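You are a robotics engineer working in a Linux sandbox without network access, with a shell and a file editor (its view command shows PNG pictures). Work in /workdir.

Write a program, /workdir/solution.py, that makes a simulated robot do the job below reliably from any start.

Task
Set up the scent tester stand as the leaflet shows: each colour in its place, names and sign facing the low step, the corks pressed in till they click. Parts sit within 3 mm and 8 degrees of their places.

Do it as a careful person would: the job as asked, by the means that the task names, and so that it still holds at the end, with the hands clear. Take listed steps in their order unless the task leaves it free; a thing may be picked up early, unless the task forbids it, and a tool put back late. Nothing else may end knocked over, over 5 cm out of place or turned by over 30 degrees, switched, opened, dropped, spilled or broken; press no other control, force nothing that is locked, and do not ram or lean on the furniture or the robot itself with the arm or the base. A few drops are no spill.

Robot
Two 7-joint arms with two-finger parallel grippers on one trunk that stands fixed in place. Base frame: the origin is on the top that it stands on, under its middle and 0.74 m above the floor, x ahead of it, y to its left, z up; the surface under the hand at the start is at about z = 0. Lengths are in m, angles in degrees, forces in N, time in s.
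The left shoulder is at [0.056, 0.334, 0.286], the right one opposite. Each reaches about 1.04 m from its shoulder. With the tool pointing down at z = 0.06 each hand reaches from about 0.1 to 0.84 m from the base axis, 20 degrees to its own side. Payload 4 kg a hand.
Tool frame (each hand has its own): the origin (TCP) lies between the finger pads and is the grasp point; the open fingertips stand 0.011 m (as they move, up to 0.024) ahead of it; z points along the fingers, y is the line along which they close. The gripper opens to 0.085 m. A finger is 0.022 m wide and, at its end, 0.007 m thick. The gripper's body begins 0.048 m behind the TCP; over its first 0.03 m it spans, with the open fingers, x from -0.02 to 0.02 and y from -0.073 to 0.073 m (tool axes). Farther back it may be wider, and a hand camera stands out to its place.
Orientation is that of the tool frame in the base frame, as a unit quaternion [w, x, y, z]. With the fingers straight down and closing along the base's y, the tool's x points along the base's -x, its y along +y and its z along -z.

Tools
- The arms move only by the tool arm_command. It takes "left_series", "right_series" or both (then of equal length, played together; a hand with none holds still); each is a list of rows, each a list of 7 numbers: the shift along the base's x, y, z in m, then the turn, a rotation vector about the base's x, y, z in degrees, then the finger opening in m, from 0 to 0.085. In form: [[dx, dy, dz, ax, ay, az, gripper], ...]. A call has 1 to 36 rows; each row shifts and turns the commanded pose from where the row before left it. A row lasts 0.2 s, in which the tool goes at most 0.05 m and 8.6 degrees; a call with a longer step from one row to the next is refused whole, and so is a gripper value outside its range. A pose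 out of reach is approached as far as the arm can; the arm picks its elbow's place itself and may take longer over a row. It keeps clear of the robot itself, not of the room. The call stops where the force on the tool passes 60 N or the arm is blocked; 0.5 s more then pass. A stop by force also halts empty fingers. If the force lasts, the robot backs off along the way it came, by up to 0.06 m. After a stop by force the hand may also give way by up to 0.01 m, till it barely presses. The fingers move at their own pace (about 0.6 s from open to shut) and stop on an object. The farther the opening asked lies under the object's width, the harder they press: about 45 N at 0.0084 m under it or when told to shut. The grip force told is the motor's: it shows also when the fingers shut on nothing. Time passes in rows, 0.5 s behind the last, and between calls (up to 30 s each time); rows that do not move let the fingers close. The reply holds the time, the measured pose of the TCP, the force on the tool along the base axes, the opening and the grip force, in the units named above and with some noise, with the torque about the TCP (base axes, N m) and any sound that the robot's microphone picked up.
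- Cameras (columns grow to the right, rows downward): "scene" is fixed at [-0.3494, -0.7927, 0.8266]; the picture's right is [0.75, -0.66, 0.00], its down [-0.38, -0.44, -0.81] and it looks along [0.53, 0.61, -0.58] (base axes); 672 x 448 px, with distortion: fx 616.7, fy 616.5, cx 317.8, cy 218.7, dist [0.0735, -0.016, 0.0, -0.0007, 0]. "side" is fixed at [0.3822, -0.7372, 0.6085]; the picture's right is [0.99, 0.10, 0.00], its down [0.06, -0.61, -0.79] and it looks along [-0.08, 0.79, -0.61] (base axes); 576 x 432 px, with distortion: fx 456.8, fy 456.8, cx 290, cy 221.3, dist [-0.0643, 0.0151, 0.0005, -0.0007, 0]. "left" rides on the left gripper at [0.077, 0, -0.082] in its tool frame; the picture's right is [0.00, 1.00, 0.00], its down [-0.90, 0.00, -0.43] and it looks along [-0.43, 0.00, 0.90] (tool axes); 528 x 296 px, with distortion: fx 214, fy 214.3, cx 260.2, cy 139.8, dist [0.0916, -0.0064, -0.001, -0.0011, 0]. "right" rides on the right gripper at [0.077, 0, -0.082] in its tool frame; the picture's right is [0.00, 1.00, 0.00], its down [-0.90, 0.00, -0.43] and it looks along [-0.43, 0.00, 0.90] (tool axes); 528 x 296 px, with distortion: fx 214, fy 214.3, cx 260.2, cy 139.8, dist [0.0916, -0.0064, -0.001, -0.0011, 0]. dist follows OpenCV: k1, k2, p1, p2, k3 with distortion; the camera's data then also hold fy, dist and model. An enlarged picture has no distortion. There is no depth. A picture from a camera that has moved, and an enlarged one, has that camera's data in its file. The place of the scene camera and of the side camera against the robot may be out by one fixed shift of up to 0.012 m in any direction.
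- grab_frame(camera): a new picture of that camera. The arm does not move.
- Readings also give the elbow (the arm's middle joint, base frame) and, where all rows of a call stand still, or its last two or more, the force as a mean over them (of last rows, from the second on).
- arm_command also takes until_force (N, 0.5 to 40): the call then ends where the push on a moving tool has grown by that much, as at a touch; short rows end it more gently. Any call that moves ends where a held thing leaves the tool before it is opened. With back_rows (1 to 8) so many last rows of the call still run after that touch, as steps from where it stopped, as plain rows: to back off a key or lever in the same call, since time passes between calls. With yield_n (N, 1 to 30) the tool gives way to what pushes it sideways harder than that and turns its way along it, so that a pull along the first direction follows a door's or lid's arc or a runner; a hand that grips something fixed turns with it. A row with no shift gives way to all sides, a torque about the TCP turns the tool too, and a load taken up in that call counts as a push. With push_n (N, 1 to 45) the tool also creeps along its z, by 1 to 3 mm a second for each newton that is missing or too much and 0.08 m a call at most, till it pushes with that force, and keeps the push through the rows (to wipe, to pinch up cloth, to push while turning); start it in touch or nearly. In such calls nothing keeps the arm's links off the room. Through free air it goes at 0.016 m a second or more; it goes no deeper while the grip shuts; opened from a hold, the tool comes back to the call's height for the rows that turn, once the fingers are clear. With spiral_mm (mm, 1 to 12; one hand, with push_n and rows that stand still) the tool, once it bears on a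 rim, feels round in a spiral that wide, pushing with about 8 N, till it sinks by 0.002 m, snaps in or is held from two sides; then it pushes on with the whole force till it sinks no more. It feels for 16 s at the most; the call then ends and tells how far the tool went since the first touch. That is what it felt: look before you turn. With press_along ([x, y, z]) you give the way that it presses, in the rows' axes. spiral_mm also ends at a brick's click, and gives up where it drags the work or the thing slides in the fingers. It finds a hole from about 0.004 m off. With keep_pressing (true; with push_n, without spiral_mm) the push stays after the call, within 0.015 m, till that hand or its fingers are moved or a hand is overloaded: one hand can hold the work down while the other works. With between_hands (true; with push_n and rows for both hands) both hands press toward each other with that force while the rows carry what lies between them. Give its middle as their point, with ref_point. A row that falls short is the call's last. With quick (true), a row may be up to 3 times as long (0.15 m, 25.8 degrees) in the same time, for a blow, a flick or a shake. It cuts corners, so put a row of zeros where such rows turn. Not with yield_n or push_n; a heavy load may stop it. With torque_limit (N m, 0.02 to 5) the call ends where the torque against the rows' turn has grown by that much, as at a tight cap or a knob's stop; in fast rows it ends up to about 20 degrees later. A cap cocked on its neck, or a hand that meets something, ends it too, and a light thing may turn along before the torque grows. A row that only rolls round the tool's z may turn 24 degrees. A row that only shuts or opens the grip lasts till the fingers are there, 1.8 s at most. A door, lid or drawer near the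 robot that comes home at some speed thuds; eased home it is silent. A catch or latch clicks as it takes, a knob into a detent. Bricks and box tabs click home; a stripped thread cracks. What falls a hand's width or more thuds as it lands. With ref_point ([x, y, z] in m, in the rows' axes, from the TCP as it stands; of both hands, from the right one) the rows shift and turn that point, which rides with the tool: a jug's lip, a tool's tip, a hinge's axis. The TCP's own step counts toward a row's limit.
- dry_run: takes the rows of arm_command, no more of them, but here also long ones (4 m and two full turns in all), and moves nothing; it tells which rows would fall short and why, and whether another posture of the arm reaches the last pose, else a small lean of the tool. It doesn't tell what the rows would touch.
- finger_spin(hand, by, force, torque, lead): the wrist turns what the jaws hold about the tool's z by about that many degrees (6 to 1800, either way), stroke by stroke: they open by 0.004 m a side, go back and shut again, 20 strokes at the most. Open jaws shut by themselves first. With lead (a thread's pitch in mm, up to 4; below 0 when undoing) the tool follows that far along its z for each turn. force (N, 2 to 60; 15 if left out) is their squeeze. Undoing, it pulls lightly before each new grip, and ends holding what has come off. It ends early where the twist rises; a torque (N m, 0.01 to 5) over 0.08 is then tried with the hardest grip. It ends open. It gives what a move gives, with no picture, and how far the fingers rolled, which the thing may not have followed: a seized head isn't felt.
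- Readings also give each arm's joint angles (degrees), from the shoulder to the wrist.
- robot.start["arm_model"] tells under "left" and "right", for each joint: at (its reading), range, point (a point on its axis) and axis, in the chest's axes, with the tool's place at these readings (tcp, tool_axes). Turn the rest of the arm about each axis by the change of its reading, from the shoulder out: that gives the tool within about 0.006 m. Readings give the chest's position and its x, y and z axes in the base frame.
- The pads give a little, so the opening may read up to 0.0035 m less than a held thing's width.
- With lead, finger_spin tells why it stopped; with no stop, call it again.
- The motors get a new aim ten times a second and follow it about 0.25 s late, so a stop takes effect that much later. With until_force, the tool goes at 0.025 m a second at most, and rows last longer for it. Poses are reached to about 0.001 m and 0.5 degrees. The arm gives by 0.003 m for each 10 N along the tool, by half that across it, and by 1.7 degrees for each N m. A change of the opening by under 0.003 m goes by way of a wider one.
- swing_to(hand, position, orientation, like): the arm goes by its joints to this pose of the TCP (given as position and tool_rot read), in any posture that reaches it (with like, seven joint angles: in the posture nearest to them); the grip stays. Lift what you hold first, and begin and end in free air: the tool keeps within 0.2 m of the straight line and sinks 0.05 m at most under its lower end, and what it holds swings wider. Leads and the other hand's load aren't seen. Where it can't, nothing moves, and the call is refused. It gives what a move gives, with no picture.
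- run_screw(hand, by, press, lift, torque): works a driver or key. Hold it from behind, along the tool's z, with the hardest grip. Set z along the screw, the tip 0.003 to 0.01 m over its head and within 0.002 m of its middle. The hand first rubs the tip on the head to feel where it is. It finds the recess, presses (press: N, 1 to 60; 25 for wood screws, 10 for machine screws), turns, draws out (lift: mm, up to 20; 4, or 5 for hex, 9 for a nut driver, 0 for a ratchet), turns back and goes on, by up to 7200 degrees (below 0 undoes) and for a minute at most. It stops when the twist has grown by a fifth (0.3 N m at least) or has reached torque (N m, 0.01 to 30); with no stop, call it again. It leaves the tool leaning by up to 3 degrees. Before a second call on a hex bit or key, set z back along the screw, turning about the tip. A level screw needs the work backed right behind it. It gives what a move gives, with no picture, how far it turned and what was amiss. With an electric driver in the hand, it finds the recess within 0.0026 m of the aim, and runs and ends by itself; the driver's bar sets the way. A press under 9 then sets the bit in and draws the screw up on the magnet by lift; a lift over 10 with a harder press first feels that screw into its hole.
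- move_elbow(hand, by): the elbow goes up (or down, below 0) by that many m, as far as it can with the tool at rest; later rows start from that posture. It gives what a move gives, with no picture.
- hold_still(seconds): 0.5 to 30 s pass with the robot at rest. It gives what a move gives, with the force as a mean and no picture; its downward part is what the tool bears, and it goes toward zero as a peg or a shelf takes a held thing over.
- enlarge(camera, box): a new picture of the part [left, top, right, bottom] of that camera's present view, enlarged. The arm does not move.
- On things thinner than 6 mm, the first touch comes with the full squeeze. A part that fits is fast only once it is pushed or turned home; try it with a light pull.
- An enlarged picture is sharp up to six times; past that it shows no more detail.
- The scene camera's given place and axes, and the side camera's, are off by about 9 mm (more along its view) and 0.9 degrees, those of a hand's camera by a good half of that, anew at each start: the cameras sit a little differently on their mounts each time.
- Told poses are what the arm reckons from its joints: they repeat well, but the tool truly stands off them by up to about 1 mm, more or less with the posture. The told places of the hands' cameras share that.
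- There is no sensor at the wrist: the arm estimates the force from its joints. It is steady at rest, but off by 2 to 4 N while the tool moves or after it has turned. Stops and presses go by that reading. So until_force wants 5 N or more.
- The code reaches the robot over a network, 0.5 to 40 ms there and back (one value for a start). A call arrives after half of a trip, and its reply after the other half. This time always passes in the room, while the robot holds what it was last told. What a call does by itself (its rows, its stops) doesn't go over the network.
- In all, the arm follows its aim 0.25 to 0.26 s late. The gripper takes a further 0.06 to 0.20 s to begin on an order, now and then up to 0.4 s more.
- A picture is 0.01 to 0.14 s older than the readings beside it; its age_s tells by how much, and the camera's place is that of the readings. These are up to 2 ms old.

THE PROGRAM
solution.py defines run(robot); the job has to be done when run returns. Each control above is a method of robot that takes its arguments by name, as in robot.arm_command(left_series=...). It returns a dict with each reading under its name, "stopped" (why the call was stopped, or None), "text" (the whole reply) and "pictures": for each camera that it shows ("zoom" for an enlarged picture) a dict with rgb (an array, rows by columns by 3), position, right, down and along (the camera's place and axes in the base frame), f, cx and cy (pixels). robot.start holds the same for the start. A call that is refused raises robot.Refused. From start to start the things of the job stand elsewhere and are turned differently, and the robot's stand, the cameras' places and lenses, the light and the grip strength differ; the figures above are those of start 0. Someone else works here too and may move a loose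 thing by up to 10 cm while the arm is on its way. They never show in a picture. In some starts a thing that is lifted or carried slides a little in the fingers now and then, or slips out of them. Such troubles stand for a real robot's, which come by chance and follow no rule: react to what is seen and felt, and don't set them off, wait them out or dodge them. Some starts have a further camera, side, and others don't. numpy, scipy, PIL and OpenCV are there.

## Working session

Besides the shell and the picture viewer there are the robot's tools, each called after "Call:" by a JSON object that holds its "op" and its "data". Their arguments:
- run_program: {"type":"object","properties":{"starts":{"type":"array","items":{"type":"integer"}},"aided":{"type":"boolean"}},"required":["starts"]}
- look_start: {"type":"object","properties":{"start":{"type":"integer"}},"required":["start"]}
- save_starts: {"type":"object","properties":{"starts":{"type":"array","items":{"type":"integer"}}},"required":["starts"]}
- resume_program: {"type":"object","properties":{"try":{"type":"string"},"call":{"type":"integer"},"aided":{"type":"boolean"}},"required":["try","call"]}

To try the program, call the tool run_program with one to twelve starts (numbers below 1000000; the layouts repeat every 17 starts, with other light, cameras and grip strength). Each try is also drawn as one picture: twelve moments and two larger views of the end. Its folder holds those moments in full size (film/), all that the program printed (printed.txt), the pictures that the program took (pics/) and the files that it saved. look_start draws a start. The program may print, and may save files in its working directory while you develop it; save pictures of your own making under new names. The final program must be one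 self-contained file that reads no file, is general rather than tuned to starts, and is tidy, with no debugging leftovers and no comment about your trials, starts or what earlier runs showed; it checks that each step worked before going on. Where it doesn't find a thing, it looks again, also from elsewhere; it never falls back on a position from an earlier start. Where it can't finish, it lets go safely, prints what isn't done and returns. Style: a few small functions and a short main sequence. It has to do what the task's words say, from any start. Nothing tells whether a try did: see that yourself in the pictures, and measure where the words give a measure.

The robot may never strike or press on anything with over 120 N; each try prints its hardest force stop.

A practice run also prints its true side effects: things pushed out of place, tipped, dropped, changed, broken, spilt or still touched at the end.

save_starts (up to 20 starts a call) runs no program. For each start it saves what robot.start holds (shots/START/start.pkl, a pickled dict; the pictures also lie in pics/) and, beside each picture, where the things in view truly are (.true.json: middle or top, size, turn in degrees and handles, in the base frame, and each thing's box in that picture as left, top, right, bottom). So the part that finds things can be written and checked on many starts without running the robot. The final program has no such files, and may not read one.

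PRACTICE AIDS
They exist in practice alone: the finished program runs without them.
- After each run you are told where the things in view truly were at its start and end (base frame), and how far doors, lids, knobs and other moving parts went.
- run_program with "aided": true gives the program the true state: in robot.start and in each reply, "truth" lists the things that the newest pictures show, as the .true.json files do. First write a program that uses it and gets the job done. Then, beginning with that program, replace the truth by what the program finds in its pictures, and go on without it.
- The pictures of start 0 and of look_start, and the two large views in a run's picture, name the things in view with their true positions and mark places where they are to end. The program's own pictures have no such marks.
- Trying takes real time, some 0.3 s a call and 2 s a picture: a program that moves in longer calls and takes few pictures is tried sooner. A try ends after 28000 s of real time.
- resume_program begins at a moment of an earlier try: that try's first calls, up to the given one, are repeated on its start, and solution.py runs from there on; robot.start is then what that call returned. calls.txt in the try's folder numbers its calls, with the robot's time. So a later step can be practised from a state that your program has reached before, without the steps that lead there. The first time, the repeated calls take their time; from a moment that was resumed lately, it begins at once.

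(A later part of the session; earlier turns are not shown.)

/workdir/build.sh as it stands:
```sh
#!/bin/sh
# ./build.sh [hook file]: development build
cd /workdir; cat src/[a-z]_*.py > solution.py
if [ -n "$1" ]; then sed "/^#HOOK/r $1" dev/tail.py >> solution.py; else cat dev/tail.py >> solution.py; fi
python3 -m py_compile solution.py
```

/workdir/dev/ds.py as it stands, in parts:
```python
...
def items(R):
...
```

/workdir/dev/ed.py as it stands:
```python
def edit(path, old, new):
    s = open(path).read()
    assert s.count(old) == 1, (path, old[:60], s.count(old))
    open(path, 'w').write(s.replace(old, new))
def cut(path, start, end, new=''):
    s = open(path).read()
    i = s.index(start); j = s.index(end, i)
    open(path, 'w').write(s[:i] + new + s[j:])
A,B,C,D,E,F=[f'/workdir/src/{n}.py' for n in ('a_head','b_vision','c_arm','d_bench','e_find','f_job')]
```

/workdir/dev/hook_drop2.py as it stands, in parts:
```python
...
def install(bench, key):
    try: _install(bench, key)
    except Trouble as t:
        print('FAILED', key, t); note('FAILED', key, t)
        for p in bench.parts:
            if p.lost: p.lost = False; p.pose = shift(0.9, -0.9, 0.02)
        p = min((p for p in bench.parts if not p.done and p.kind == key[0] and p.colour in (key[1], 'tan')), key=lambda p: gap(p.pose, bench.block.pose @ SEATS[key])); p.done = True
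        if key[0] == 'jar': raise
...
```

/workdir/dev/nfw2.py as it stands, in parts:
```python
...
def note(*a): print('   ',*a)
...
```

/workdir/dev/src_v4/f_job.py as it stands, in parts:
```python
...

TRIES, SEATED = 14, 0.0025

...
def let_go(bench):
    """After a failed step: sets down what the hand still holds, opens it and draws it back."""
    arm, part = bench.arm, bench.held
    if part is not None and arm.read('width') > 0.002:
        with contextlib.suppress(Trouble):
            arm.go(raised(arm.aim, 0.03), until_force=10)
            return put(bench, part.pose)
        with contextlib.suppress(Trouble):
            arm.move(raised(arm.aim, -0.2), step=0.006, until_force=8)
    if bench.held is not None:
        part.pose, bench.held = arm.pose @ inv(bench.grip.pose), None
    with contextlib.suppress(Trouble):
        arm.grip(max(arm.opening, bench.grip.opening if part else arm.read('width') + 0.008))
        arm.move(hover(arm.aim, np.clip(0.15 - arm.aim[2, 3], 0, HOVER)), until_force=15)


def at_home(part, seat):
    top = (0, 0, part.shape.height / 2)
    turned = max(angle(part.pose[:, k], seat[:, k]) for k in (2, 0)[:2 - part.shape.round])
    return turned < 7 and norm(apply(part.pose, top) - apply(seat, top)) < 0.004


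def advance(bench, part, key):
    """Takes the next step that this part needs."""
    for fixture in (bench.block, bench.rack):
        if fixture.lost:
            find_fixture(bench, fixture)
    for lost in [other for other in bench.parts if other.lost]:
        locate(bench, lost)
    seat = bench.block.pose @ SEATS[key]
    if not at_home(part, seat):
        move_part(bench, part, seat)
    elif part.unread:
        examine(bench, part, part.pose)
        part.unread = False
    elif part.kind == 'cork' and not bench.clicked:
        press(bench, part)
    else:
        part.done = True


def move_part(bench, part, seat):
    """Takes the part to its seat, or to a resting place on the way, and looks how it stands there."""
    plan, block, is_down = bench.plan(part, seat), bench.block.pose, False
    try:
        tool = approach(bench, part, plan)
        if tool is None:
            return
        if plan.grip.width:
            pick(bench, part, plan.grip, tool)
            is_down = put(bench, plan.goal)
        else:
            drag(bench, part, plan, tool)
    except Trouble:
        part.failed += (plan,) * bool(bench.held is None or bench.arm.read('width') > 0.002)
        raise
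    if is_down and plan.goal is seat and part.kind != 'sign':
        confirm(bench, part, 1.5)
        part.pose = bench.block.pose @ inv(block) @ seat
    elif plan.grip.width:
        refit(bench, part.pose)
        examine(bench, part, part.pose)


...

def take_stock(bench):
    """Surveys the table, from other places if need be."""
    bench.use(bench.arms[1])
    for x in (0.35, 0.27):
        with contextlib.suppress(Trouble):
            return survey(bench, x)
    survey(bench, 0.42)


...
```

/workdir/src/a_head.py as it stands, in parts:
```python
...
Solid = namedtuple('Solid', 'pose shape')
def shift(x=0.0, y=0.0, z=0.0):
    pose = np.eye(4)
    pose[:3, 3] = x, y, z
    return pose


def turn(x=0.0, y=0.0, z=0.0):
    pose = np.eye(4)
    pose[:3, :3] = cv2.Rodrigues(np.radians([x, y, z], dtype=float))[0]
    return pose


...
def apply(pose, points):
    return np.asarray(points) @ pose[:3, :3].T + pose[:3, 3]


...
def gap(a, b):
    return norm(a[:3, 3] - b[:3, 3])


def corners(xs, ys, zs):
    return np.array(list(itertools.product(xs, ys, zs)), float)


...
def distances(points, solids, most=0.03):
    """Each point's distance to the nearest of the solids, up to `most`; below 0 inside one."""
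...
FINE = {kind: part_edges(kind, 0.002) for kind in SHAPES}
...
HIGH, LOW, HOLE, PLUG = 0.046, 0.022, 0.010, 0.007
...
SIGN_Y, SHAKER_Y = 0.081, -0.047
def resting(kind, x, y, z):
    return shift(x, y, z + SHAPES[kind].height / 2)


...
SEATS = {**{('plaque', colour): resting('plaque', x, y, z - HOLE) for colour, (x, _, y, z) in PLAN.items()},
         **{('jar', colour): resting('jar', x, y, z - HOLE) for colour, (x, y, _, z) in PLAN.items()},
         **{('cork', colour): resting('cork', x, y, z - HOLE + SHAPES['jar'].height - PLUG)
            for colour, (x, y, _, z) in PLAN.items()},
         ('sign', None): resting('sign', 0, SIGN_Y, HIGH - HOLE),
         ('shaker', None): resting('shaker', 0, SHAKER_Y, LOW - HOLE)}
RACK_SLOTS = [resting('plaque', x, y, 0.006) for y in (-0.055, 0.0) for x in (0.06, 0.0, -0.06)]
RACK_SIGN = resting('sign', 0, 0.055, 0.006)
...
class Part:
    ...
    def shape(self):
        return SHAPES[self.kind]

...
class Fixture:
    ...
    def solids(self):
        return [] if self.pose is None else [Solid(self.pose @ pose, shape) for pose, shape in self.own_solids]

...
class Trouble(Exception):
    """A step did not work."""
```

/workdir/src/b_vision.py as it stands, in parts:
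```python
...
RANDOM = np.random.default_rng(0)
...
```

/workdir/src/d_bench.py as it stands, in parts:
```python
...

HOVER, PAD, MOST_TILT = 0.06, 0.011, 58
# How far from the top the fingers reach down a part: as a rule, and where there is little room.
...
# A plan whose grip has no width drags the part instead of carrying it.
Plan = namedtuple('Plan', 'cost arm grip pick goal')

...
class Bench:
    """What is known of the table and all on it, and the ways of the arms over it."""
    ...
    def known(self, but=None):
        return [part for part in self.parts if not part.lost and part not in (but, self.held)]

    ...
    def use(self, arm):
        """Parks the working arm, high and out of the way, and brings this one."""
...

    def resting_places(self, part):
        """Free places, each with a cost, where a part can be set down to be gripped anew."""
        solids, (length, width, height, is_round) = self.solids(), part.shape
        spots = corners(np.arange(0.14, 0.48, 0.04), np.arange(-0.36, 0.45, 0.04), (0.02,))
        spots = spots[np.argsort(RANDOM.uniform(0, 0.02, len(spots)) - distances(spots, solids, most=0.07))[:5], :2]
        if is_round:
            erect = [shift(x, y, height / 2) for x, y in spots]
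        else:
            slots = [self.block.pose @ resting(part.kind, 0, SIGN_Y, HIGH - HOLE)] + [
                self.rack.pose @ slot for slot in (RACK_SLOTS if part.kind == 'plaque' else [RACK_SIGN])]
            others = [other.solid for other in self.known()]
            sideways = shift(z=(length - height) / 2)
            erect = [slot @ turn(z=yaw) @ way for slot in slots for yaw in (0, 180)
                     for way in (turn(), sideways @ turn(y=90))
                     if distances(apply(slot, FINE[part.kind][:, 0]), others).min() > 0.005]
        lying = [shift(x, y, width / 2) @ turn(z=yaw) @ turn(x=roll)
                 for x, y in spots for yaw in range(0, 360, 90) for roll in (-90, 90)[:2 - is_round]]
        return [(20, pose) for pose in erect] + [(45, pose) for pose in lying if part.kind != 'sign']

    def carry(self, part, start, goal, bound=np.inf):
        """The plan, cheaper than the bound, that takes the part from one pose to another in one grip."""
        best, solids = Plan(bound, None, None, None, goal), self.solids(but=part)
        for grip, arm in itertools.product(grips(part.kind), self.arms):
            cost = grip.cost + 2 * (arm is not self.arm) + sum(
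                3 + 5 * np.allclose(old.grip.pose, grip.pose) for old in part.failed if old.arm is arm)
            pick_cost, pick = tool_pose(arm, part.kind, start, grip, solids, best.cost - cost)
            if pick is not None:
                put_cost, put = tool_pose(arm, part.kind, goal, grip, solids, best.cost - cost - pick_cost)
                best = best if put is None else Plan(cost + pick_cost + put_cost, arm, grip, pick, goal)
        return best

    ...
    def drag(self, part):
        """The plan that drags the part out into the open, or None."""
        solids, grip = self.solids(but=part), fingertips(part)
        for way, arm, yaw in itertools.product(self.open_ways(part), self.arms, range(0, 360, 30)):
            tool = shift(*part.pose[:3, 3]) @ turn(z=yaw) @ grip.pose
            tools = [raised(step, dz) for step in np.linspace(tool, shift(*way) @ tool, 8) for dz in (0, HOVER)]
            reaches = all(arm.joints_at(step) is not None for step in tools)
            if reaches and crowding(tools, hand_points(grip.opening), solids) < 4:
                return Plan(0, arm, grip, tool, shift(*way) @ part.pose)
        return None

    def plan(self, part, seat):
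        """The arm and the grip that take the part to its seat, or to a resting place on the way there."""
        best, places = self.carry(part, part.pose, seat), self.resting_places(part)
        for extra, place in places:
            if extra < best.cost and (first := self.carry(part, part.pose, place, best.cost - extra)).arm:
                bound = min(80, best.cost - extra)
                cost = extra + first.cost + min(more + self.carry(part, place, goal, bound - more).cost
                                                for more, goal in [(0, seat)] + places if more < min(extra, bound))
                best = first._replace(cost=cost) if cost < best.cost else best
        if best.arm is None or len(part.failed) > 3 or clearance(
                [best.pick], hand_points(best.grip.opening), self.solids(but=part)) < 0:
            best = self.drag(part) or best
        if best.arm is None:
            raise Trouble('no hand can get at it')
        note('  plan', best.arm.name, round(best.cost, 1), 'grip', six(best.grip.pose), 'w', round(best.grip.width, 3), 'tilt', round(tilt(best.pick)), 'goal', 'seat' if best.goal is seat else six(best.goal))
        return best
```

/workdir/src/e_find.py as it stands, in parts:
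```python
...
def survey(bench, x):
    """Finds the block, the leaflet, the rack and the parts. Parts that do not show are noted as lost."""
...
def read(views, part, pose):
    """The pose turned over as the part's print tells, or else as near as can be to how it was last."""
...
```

View /tmp/story207.png

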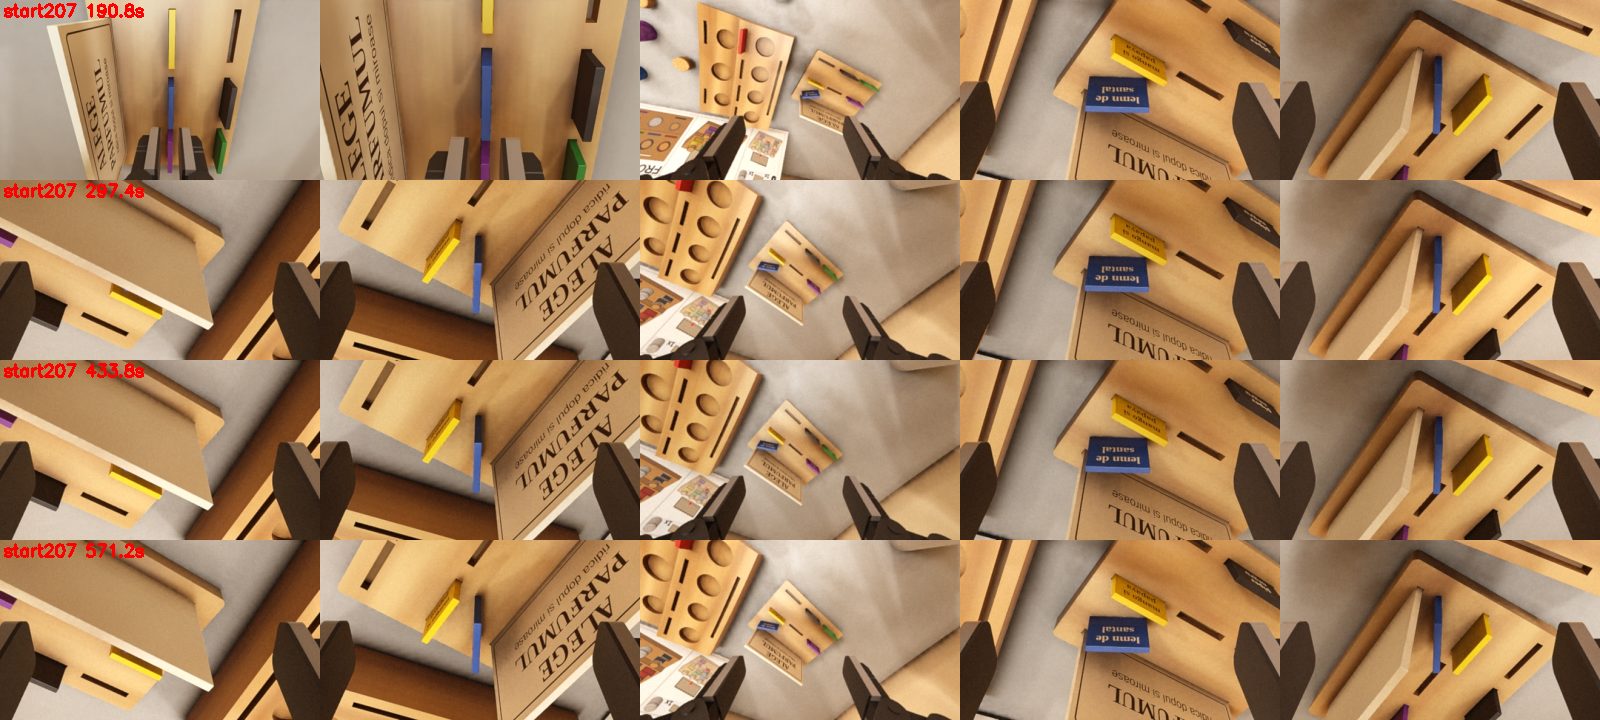

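View /tmp/story.png

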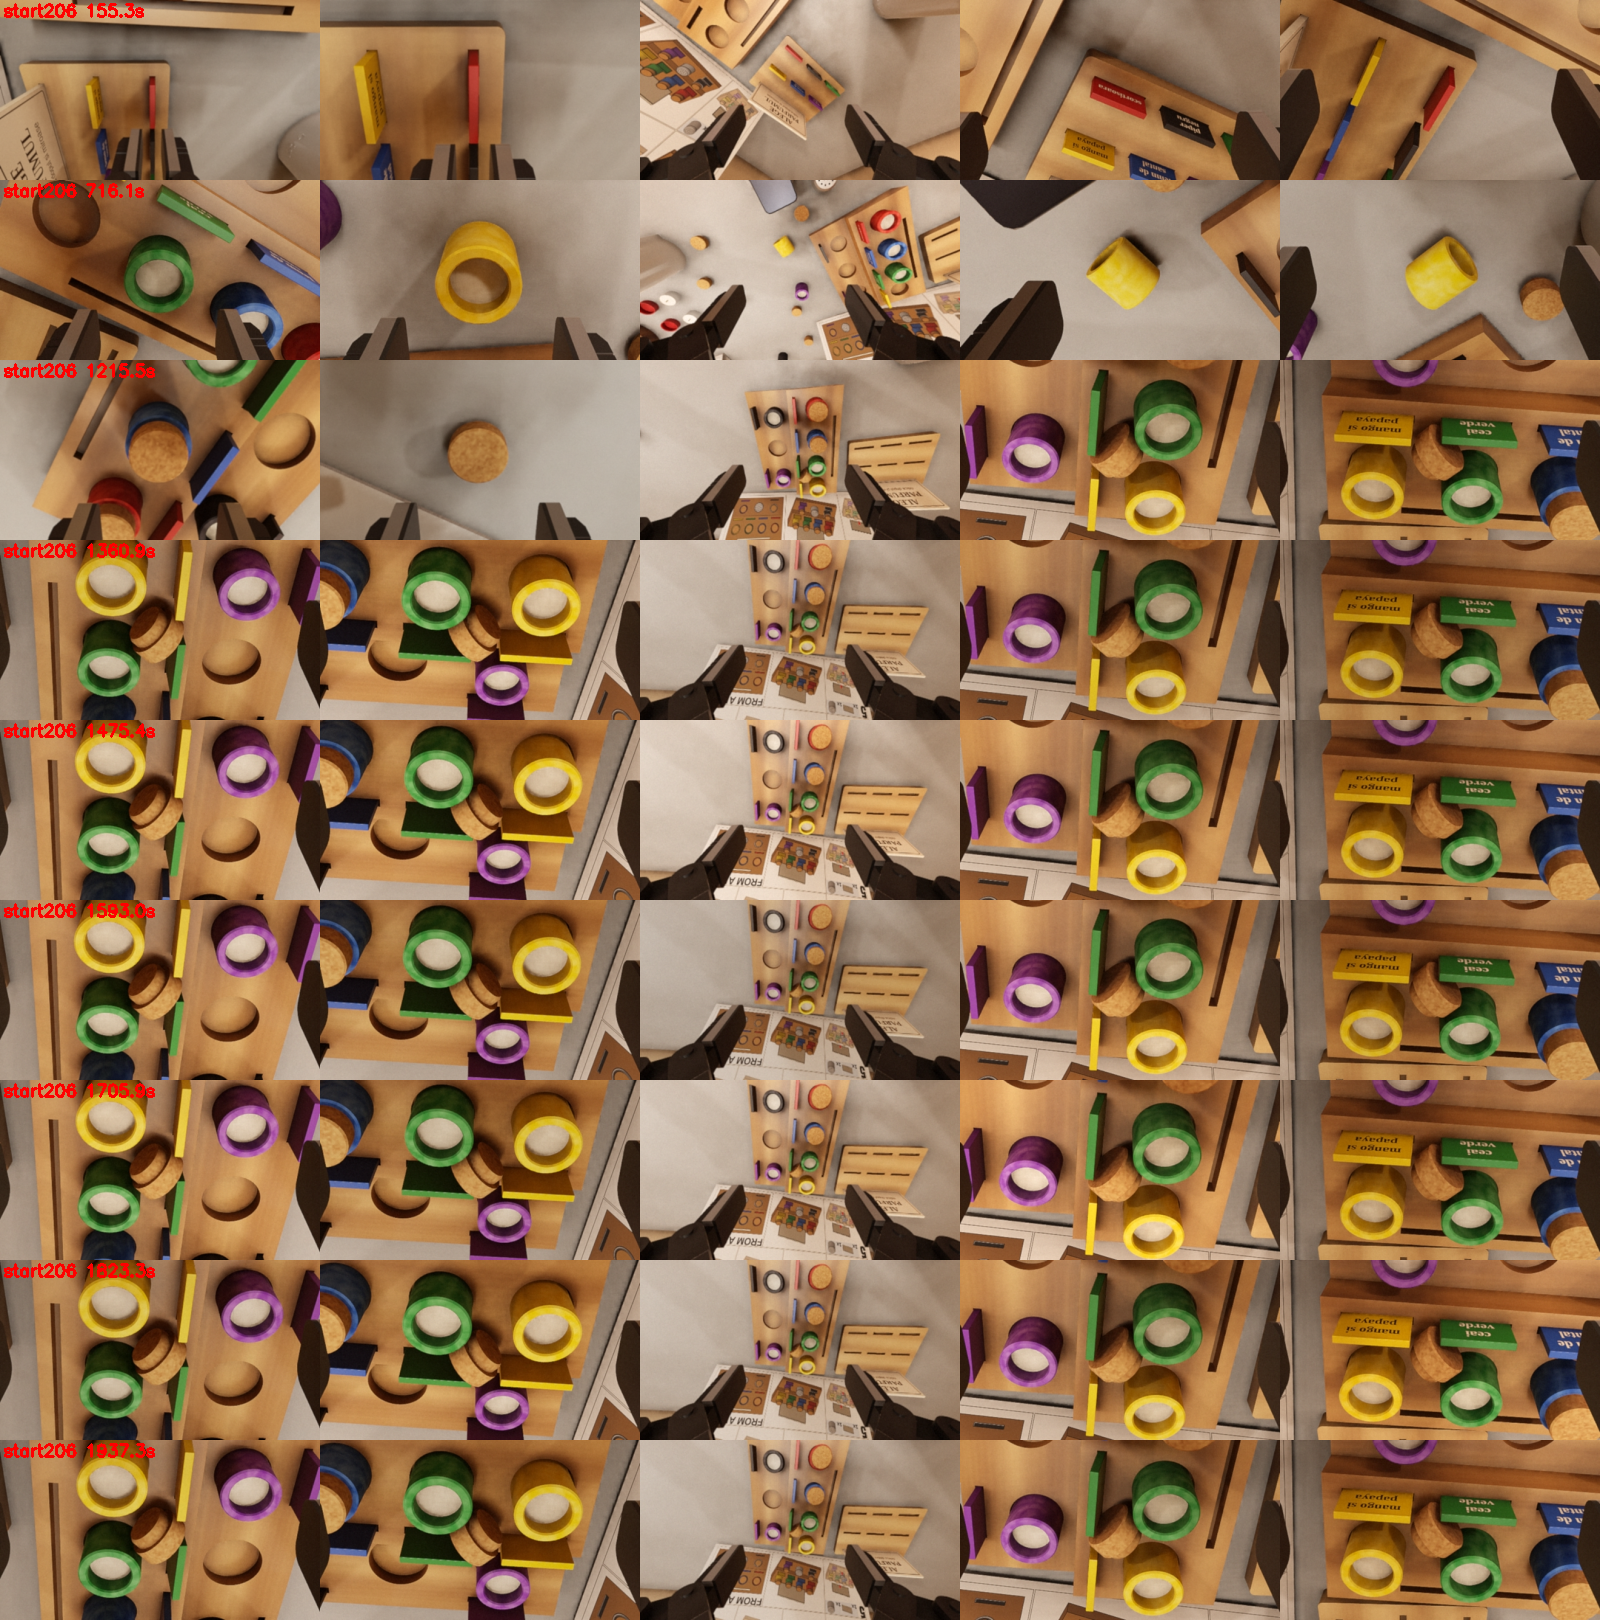

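```bash
cd /workdir && cp -r src dev/src_v5 && python3 - <<'E'
exec(open('dev/ed.py').read())
edit(D,"Plan = namedtuple('Plan', 'cost arm grip pick goal')","Plan = namedtuple('Plan', 'cost part arm grip pick goal')")
edit(D,"HOVER, PAD, MOST_TILT = 0.06, 0.011, 58","HOVER, PAD, NEAR, MOST_TILT = 0.06, 0.011, 0.05, 58")
cut(D,"    def resting_places(self, part):","    def carry(self",'''    def free_spots(self):
        """A few of the roomiest spots on the table, as (x, y)."""
        spots = corners(np.arange(0.14, 0.48, 0.04), np.arange(-0.36, 0.45, 0.04), (0.02,))
        room = distances(spots, self.solids(), most=0.07) + RANDOM.uniform(0, 0.02, len(spots))
        return spots[np.argsort(-room)[:5], :2]

    def standing_places(self, part):
        """Free places where a part can stand for a while: on the table or, for a plate, in a slot."""
        if part.shape.round:
            return [resting(part.kind, x, y, 0) for x, y in self.free_spots()]
        slots = [self.rack.pose @ slot for slot in (RACK_SLOTS if part.kind == 'plaque' else [RACK_SIGN])]
        slots.append(self.block.pose @ resting(part.kind, 0, SIGN_Y, HIGH - HOLE))
        others = [other.solid for other in self.known()]
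        slots = [slot for slot in slots if distances(apply(slot, FINE[part.kind][:, 0]), others).min() > 0.005]
        sideways = shift(z=(part.shape.length - part.shape.height) / 2) @ turn(y=90)
        return [slot @ turn(z=yaw) @ way for way in (turn(), sideways) for slot in slots for yaw in (0, 180)]

    def resting_places(self, part):
        """Free places, each with a cost, where a part can be set down to be gripped anew."""
        lying = [shift(x, y, part.shape.width / 2) @ turn(z=yaw) @ turn(x=roll) for x, y in self.free_spots()
                 for yaw in range(0, 360, 90) for roll in (-90, 90)[:2 - part.shape.round] if part.kind != 'sign']
        return [(20, pose) for pose in self.standing_places(part)] + [(45, pose) for pose in lying]

''')
edit(D,"Plan(bound, None, None, None, goal)","Plan(bound, part, None, None, None, goal)")
edit(D,"Plan(cost + pick_cost + put_cost, arm, grip, pick, goal)","Plan(cost + pick_cost + put_cost, part, arm, grip, pick, goal)")
edit(D,"Plan(0, arm, grip, tool, shift(*way) @ part.pose)","Plan(0, part, arm, grip, tool, shift(*way) @ part.pose)")
edit(D,'''    def plan(self, part, seat):
        """The arm and the grip that take the part to its seat, or to a resting place on the way there."""
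''','''    def make_room(self, part, seat):
        """The plan that takes a neighbour of the part out of the way, the sign last of all; or None.
        A jar stays if it is corked or about to be."""
        def away(pose, shape):
            return distances(apply(part.pose, FINE[part.kind][:, 0]), [Solid(pose, shape)], most=1).min()

        corks = [seat] + [other.pose for other in self.parts if other.kind == 'cork' and other.done]
        for other in sorted(self.known(but=part), key=lambda other: (other.kind == 'sign', away(*other.solid))):
            if away(*other.solid) < NEAR and all(gap(other.pose, cork) > 0.025 for cork in corks):
                own = [self.block.pose @ SEATS[other.kind, other.colour]] if other.kind == part.kind != 'cork' else []
                for place in own + self.standing_places(other):
                    if away(place, other.shape) > NEAR and (plan := self.carry(other, other.pose, place, 30)).arm:
                        return plan
        return None

    def plan(self, part, seat):
        """The move that takes the part to its seat, or else the first of the moves that lead there."""
''')
edit(D,"            best = self.drag(part) or best\n","            best = self.drag(part) or self.make_room(part, seat) or best\n")
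edit(D,"note('  plan', best.arm.name,","note('  plan', *([] if best.part is part else ['ROOM', best.part.colour, best.part.kind]), best.arm.name,")

edit(F,"TRIES, SEATED = 14, 0.0025","TRIES, SEATED = 18, 0.0025")
edit(F,'''    if not at_home(part, seat):
        move_part(bench, part, seat)
''','''    if not at_home(part, seat):
        plan = bench.plan(part, seat)
        move_part(bench, plan, seat)
        if plan.part is not part:
            part.lost, part.failed = True, ()
''')
edit(F,'''def move_part(bench, part, seat):
    """Takes the part to its seat, or to a resting place on the way, and looks how it stands there."""
    plan, block, is_down = bench.plan(part, seat), bench.block.pose, False
    try:
''','''def move_part(bench, plan, seat):
    """Moves a part as planned, to the seat or elsewhere, and looks how it stands there."""
    part, block, is_down = plan.part, bench.block.pose, False
    part.done = False
    try:
''')
edit(F,'''        part.failed += (plan,) * bool(bench.held is None or bench.arm.read('width') > 0.002)
        raise
''','''        part.failed += (plan,) * bool(bench.held is None or bench.arm.read('width') > 0.002)
        part.lost = True
        raise
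''')
cut(F,"def take_stock(bench):","    with contextlib.suppress(Trouble):\n        bench.use(None)",'''def empty_seats(bench):
    return [key for key, seat in SEATS.items()
            if not any(part.done and gap(part.pose, bench.block.pose @ seat) < 0.01 for part in bench.parts)]


def fill_seats(bench):
    """Fills the seats in the leaflet's order, and again those whose parts had to make room."""
    for _ in range(2 * len(SEATS)):
        if not empty_seats(bench):
            return
        install(bench, empty_seats(bench)[0])
    raise Trouble('the parts keep getting in the way')


def take_stock(bench):
    """Surveys the table, from other places if need be."""
    bench.use(bench.arms[1])
    for x in (0.35, 0.27):
        with contextlib.suppress(Trouble):
            return survey(bench, x)
    survey(bench, 0.42)


def check_sign(bench):
    """Looks at the tall sign once more, as a jolt to the block can tip it, and sets it right if need be."""
    sign = next(part for part in bench.parts if part.kind == 'sign')
    sign.done, sign.unread = False, True
    fill_seats(bench)


def run(robot):
    bench = Bench(robot)
    try:
        take_stock(bench)
        fill_seats(bench)
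        check_sign(bench)
    except Trouble as trouble:
        left = ', '.join(f'{colour or "the"} {kind}' for kind, colour in empty_seats(bench))
        print(f'Stopped, as {trouble}. Not in place: {left}.')
''')
E
cat dev/resume.py; cat dev/hook_drop2.py; cat dev/hook_drop.py; grep -n -E "^(8[0-9]|9[0-9]|10[0-9]|11[0-9]) " runs/029_start207/calls.txt | tr '\n' ';' | cut -c1-1200; awk '$2>1160 && $2<1330' runs/029_start206/calls.txt | tr '\n' ';'
```

```text
# python3 dev/resume.py run call [count] [extra hook]: a build that goes on from that moment
import sys,subprocess
run,n=sys.argv[1:3]; count=int(sys.argv[3]) if len(sys.argv)>3 else 1
st=[l.split(' ',1)[1] for l in open(f'runs/{run}/states.txt') if l.split(' ',1)[0]==n][-1]
open('/tmp/hook_resume.py','w').write(f"""_state = {st}
def _run(robot):
    bench = Bench(robot); _restore(bench, _state); keys = list(SEATS)
    try:
        for key in keys[keys.index(_state['key']):][:{count}]: install(bench, key)
    except Trouble as t: print('Stopped', t)
"""+(open(sys.argv[4]).read() if len(sys.argv)>4 else ''))
subprocess.run(['./build.sh','/tmp/hook_resume.py'])
# development only: lets some parts fall on purpose, to practise the recovery
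_put = put; _dropped = set(); _rng = [None]; _install = install; TRIES = 10
def install(bench, key):
    try: _install(bench, key)
    except Trouble as t:
        print('FAILED', key, t); note('FAILED', key, t)
        for p in bench.parts:
            if p.lost: p.lost = False; p.pose = shift(0.9, -0.9, 0.02)
        p = min((p for p in bench.parts if not p.done and p.kind == key[0] and p.colour in (key[1], 'tan')), key=lambda p: gap(p.pose, bench.block.pose @ SEATS[key])); p.done = True
        if key[0] == 'jar': raise
def put(bench, goal):
    part, arm = bench.held, bench.arm
    if _rng[0] is None: _rng[0] = np.random.default_rng(int(abs(bench.arms[0].robot.start['left_position'][1]) * 1e4) + _SEED)
    rng = _rng[0]
    if part not in _dropped:
        _dropped.add(part)
        if rng.random() < _ODDS.get(part.kind, 0):
            tool = tool_pose(arm, part.kind, goal, bench.grip, bench.solids())[1]
            share = rng.choice([0, 0, 0.3, 0.6, 1])
            pose = (raised(tool, HOVER) if share > 0.5 else arm.aim).copy()
            pose[:3, 3] = arm.aim[:3, 3] * (1 - share) + raised(tool, HOVER)[:3, 3] * share + (*rng.normal(0, 0.007, 2), 0.02 * (0 < share < 1))
            pose = pose @ turn(*rng.normal(0, 6, 2))
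            if arm.joints_at(pose) is not None and clearance([pose], bench.body(), bench.solids()) > 0.008: bench.travel(pose)
            note('DROP', share, six(arm.pose))
            arm.opening = min(0.085, bench.grip.width + 0.02); arm.play([[0] * 6] * 3); arm.opening = 0; arm.play([[0] * 6])
    return _put(bench, goal)
# development only: lets parts fall on purpose, to practise the recovery
_put = put; _dropped = set(); _rng = [None]
_all = dict(SEATS); _install = install; TRIES = 9
def install(bench, key):
    if key in _KEEP:
        try: _install(bench, key)
        except Trouble as t: print('FAILED', key, t); raise
def put(bench, goal):
    part, arm = bench.held, bench.arm
    if _rng[0] is None: _rng[0] = np.random.default_rng(int(abs(bench.arms[0].robot.start['left_position'][1]) * 1e4) + _SEED)
    rng = _rng[0]
    if part not in _dropped and part.kind in _DROP:
        _dropped.add(part)
        tool = tool_pose(arm, part.kind, goal, bench.grip, bench.solids())[1]
        share = rng.choice([0, 0, 0.3, 0.6, 1])
        pose = (raised(tool, HOVER) if share > 0.5 else arm.aim).copy()
        pose[:3, 3] = arm.aim[:3, 3] * (1 - share) + raised(tool, HOVER)[:3, 3] * share + (*rng.normal(0, 0.01, 2), 0.02 * (0 < share < 1))
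        pose = pose @ turn(*rng.normal(0, 8, 2))
        if arm.joints_at(pose) is not None and clearance([pose], bench.body(), bench.solids()) > 0.008: bench.travel(pose)
        note('DROP', share, six(arm.pose))
        arm.opening = 0.085; arm.play([[0] * 6] * 4); arm.opening = 0; arm.play([[0] * 6])
    return _put(bench, goal)
80:80 154.8 s hold_still;81:81 154.8 s enlarge;82:82 156.0 s hold_still;83:83 156.0 s enlarge;84:84 157.4 s arm_command;85:85 159.9 s arm_command;86:86 161.1 s arm_command;87:87 163.6 s arm_command;88:88 166.9 s swing_to;89:89 168.3 s arm_command;90:90 170.6 s arm_command;91:91 176.6 s swing_to;92:92 179.2 s swing_to;93:93 181.8 s swing_to;94:94 182.5 s arm_command;95:95 189.8 s swing_to;96:96 190.8 s hold_still;97:97 190.8 s grab_frame;98:98 195.9 s swing_to;99:99 197.0 s hold_still;100:100 197.0 s grab_frame;101:101 201.5 s swing_to;102:102 202.5 s hold_still;103:103 202.5 s grab_frame;104:104 207.6 s swing_to;105:105 208.6 s hold_still;106:106 208.6 s grab_frame;107:107 234.6 s arm_command;108:108 247.8 s swing_to;109:109 248.8 s hold_still;110:110 248.8 s enlarge;111:111 253.9 s swing_to;112:112 254.9 s hold_still;113:113 254.9 s enlarge;114:114 259.3 s swing_to;115:115 260.3 s hold_still;116:116 260.3 s enlarge;117:117 265.4 s swing_to;118:118 266.4 s hold_still;119:119 266.4 s enlarge;
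570 1160.8 s hold_still;571 1160.8 s enlarge;572 1162.3 s hold_still;573 1162.3 s enlarge;574 1163.6 s arm_command;575 1167.1 s arm_command;576 1168.0 s arm_command;577 1169.6 s arm_command;578 1170.6 s hold_still;579 1170.7 s enlarge;580 1172.1 s hold_still;581 1172.1 s enlarge;582 1173.3 s arm_command;583 1175.5 s swing_to;584 1177.6 s swing_to;585 1179.8 s swing_to;586 1180.8 s hold_still;587 1180.8 s enlarge;588 1182.4 s arm_command;589 1185.0 s arm_command;590 1185.9 s arm_command;591 1188.4 s arm_command;592 1190.6 s swing_to;593 1193.8 s swing_to;594 1195.1 s arm_command;595 1195.9 s arm_command;596 1200.9 s swing_to;597 1203.5 s swing_to;598 1206.1 s swing_to;599 1207.2 s arm_command;600 1214.5 s swing_to;601 1215.5 s hold_still;602 1215.5 s grab_frame;603 1220.7 s swing_to;604 1221.7 s hold_still;605 1221.8 s grab_frame;606 1226.2 s swing_to;607 1227.2 s hold_still;608 1227.3 s grab_frame;609 1232.3 s swing_to;610 1233.4 s hold_still;611 1233.4 s grab_frame;612 1236.0 s arm_command;613 1249.2 s swing_to;614 1250.2 s hold_still;615 1250.3 s grab_frame;616 1255.4 s swing_to;617 1256.5 s hold_still;618 1256.5 s grab_frame;619 1261.0 s swing_to;620 1262.0 s hold_still;621 1262.1 s grab_frame;622 1267.2 s swing_to;623 1268.2 s hold_still;624 1268.3 s grab_frame;625 1293.7 s arm_command;626 1306.8 s swing_to;627 1307.9 s hold_still;628 1307.9 s enlarge;629 1313.0 s swing_to;630 1314.0 s hold_still;631 1314.1 s enlarge;632 1318.5 s swing_to;633 1319.5 s hold_still;634 1319.5 s enlarge;635 1324.6 s swing_to;636 1325.7 s hold_still;637 1325.7 s enlarge;
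```

```bash
cd /workdir && wc -l src/*.py && cat src/f_job.py
```

```text
  261 src/a_head.py
  276 src/b_vision.py
  196 src/c_arm.py
  273 src/d_bench.py
  263 src/e_find.py
  245 src/f_job.py
 1514 total

# ---------------------------------------------------------------- moving the parts

TRIES, SEATED = 18, 0.0025


def approach(bench, part, plan):
    """Brings the hand over the part and looks at it. Returns the tool's pose on the part, or None
    if that is not where the plan has it."""
    planned = part.pose
    bench.use(plan.arm)
    plan.arm.grip(plan.grip.opening)
    bench.travel(hover(plan.pick))
    confirm(bench, part, 10)
    return None if part.lost or gap(planned, part.pose) > 0.005 else part.pose @ inv(planned) @ plan.pick


def drag(bench, part, plan, tool):
    """Drags a part along with the fingertips on top of it."""
    arm = bench.arm
    arm.go(raised(tool, 0.025), until_force=10)
    if not arm.move(raised(tool, -0.01), step=0.002, until_force=6):
        raise Trouble('the fingertips missed it')
    arm.move(plan.goal @ inv(part.pose) @ arm.aim, step=0.005, push_n=6)
    arm.aim = arm.pose
    note('  dragged', six(arm.pose), arm.read('contact_force'))
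    part.pose, part.lost, part.failed = plan.goal, True, ()
    arm.go(raised(arm.aim, 0.03))


def pick(bench, part, grip, tool):
    arm = bench.arm
    arm.go(hover(tool, 0.04), until_force=10)
    arm.go(tool, step=0.004, until_force=8)
    arm.grip(0)
    if not 0.7 * grip.width < arm.read('width') < grip.width + 0.004:
        raise Trouble('the grip missed it')
    bench.held, bench.grip = part, grip
    arm.go(raised(tool, HOVER), step=0.006)


def in_hand(bench):
    """The held part's pose in the tool's frame: as seen, where the camera can tell, or else as gripped."""
    arm, part, gripped = bench.arm, bench.held, inv(bench.grip.pose)
    if not part.shape.round:
        return gripped
    view = bench.look(around(arm.pose @ gripped, 0.03), at=part)
    seen = fit_part([view], part, arm.pose @ gripped, (10, 0.5, 10, 0, 8, 0), arm.pose @ shift(*gripped[:3, 3]))
    note('  in hand', six(inv(arm.pose) @ seen.pose @ inv(gripped) @ shift(*gripped[:3, 3])) - six(shift(*gripped[:3, 3])), round(seen.mean, 2), truth_of(part, seen.pose))
    return inv(arm.pose) @ seen.pose if seen.mean > SURE else gripped


def on_rim(part, height):
    return height > (SEATED if part.kind == 'cork' else 0.6 * HOLE)


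def insert(bench, tool, spiral):
    """Lowers the held part till it bears, and feels for the hole if it bears on the rim.
    Returns how much too high the tool stays; 0 once a cork has clicked."""
    arm = bench.arm

    def height():
        return 0 if bench.clicked else arm.pose[2, 3] - tool[2, 3]

    arm.go(raised(tool, 0.022), until_force=10)
    if not arm.move(raised(tool, -0.01), step=0.002, until_force=8):
        raise Trouble('nothing bears it')
    note('  stop', round((arm.pose - tool)[2, 3] * 1000, 1), bench.heard)
    if on_rim(bench.held, height()) and height() < 0.019:
        arm.play([[0] * 6] * 3, push_n=10, spiral_mm=spiral, press_along=[0, 0, -1])
        arm.aim = arm.pose
        note('  spiral', ((arm.pose - tool)[:3, 3] * 1000).round(1), bench.heard)
        arm.move(raised(tool, (arm.pose - tool)[2, 3]), step=0.001, until_force=6)
    return height()


def put(bench, goal):
    """Sets the held part down at the goal and lets go. Tells whether it went down the whole way."""
    arm, part, grip = bench.arm, bench.held, bench.grip
    tool = tool_pose(arm, part.kind, goal, grip, bench.solids())[1]
    if tool is None:
        raise Trouble('the hand cannot get at the place')
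    bench.travel(raised(tool, HOVER))
    goal = tool @ inv(grip.pose)
    for spiral in (2.5, 4):
        arm.go(raised(goal @ grip.pose, 0.035), until_force=10)
        goal = refit(bench, goal) @ goal
        height = insert(bench, goal @ inv(in_hand(bench)), spiral)
        if not on_rim(part, height):
            break
    arm.grip(grip.opening)
    part.pose, bench.held = raised(goal, height * (height > SEATED)), None
    arm.go(hover(arm.aim))
    return height < SEATED


def press(bench, cork):
    """Pushes a cork that sits loose on its jar home, with the fingertips."""
    grip, middle = fingertips(cork), shift(*cork.pose[:3, 3])
    options = [(*tool_pose(arm, 'cork', middle, grip, bench.solids(but=cork)), arm) for arm in bench.arms]
    _, tool, arm = min(options, key=lambda option: option[0])
    if tool is None:
        raise Trouble('no hand can get at it')
    bench.use(arm)
    arm.grip(grip.opening)
    bench.travel(hover(tool, 0.03))
    arm.move(raised(tool, -0.01), step=0.002, until_force=16)
    note('  press', round((arm.pose - tool)[2, 3] * 1000, 1), bench.heard)
    cork.done = arm.pose[2, 3] - tool[2, 3] < 0.001 or bench.clicked
    cork.lost = not cork.done
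    arm.go(hover(tool))


def let_go(bench):
    """After a failed step: sets down what the hand still holds, opens it and draws it back."""
    arm, part = bench.arm, bench.held
    if part is not None and arm.read('width') > 0.002:
        with contextlib.suppress(Trouble):
            arm.go(raised(arm.aim, 0.03), until_force=10)
            return put(bench, part.pose)
        with contextlib.suppress(Trouble):
            arm.move(raised(arm.aim, -0.2), step=0.006, until_force=8)
    if bench.held is not None:
        part.pose, bench.held = arm.pose @ inv(bench.grip.pose), None
    with contextlib.suppress(Trouble):
        arm.grip(max(arm.opening, bench.grip.opening if part else arm.read('width') + 0.008))
        arm.move(hover(arm.aim, np.clip(0.15 - arm.aim[2, 3], 0, HOVER)), until_force=15)


def at_home(part, seat):
    top = (0, 0, part.shape.height / 2)
    turned = max(angle(part.pose[:, k], seat[:, k]) for k in (2, 0)[:2 - part.shape.round])
    return turned < 7 and norm(apply(part.pose, top) - apply(seat, top)) < 0.004


def advance(bench, part, key):
    """Takes the next step that this part needs."""
    for fixture in (bench.block, bench.rack):
        if fixture.lost:
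            find_fixture(bench, fixture)
    for lost in [other for other in bench.parts if other.lost]:
        locate(bench, lost)
    seat = bench.block.pose @ SEATS[key]
    if not at_home(part, seat):
        plan = bench.plan(part, seat)
        move_part(bench, plan, seat)
        if plan.part is not part:
            part.lost, part.failed = True, ()
    elif part.unread:
        examine(bench, part, part.pose)
        part.unread = False
    elif part.kind == 'cork' and not bench.clicked:
        press(bench, part)
    else:
        part.done = True


def move_part(bench, plan, seat):
    """Moves a part as planned, to the seat or elsewhere, and looks how it stands there."""
    part, block, is_down = plan.part, bench.block.pose, False
    part.done = False
    try:
        tool = approach(bench, part, plan)
        if tool is None:
            return
        if plan.grip.width:
            pick(bench, part, plan.grip, tool)
            is_down = put(bench, plan.goal)
        else:
            drag(bench, part, plan, tool)
    except Trouble:
        part.failed += (plan,) * bool(bench.held is None or bench.arm.read('width') > 0.002)
        part.lost = True
        raise
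    if is_down and plan.goal is seat and part.kind != 'sign':
        confirm(bench, part, 1.5)
        part.pose = bench.block.pose @ inv(block) @ seat
    elif plan.grip.width:
        refit(bench, part.pose)
        examine(bench, part, part.pose)


def install(bench, key):
    """Sets one part into its seat, trying again where a step fails."""
    kind, colour = key
    part = min((part for part in bench.parts if not part.done and part.kind == kind and part.colour in (colour, 'tan')),
               key=lambda part: gap(part.pose, bench.block.pose @ SEATS[key]))
    bench.heard.clear()
    reason = 'it does not stay in its place'
    note('==', kind, colour)
    for _ in range(TRIES):
        try:
            advance(bench, part, key)
        except Trouble as trouble:
            note('TROUBLE', trouble, truth_of(part, None))
            for fixture in (bench.block, bench.rack):
                fixture.lost |= fixture.bears(bench.arm.pose)
            let_go(bench)
            reason, part.lost = str(trouble), not part.done
        if part.done:
            return
    raise Trouble(reason)


def empty_seats(bench):
    return [key for key, seat in SEATS.items()
            if not any(part.done and gap(part.pose, bench.block.pose @ seat) < 0.01 for part in bench.parts)]


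def fill_seats(bench):
    """Fills the seats in the leaflet's order, and again those whose parts had to make room."""
    for _ in range(2 * len(SEATS)):
        if not empty_seats(bench):
            return
        install(bench, empty_seats(bench)[0])
    raise Trouble('the parts keep getting in the way')


def take_stock(bench):
    """Surveys the table, from other places if need be."""
    bench.use(bench.arms[1])
    for x in (0.35, 0.27):
        with contextlib.suppress(Trouble):
            return survey(bench, x)
    survey(bench, 0.42)


def check_sign(bench):
    """Looks at the tall sign once more, as a jolt to the block can tip it, and sets it right if need be."""
    sign = next(part for part in bench.parts if part.kind == 'sign')
    sign.done, sign.unread = False, True
    fill_seats(bench)


def run(robot):
    bench = Bench(robot)
    try:
        take_stock(bench)
        fill_seats(bench)
        check_sign(bench)
    except Trouble as trouble:
        left = ', '.join(f'{colour or "the"} {kind}' for kind, colour in empty_seats(bench))
        print(f'Stopped, as {trouble}. Not in place: {left}.')
    with contextlib.suppress(Trouble):
        bench.use(None)
```

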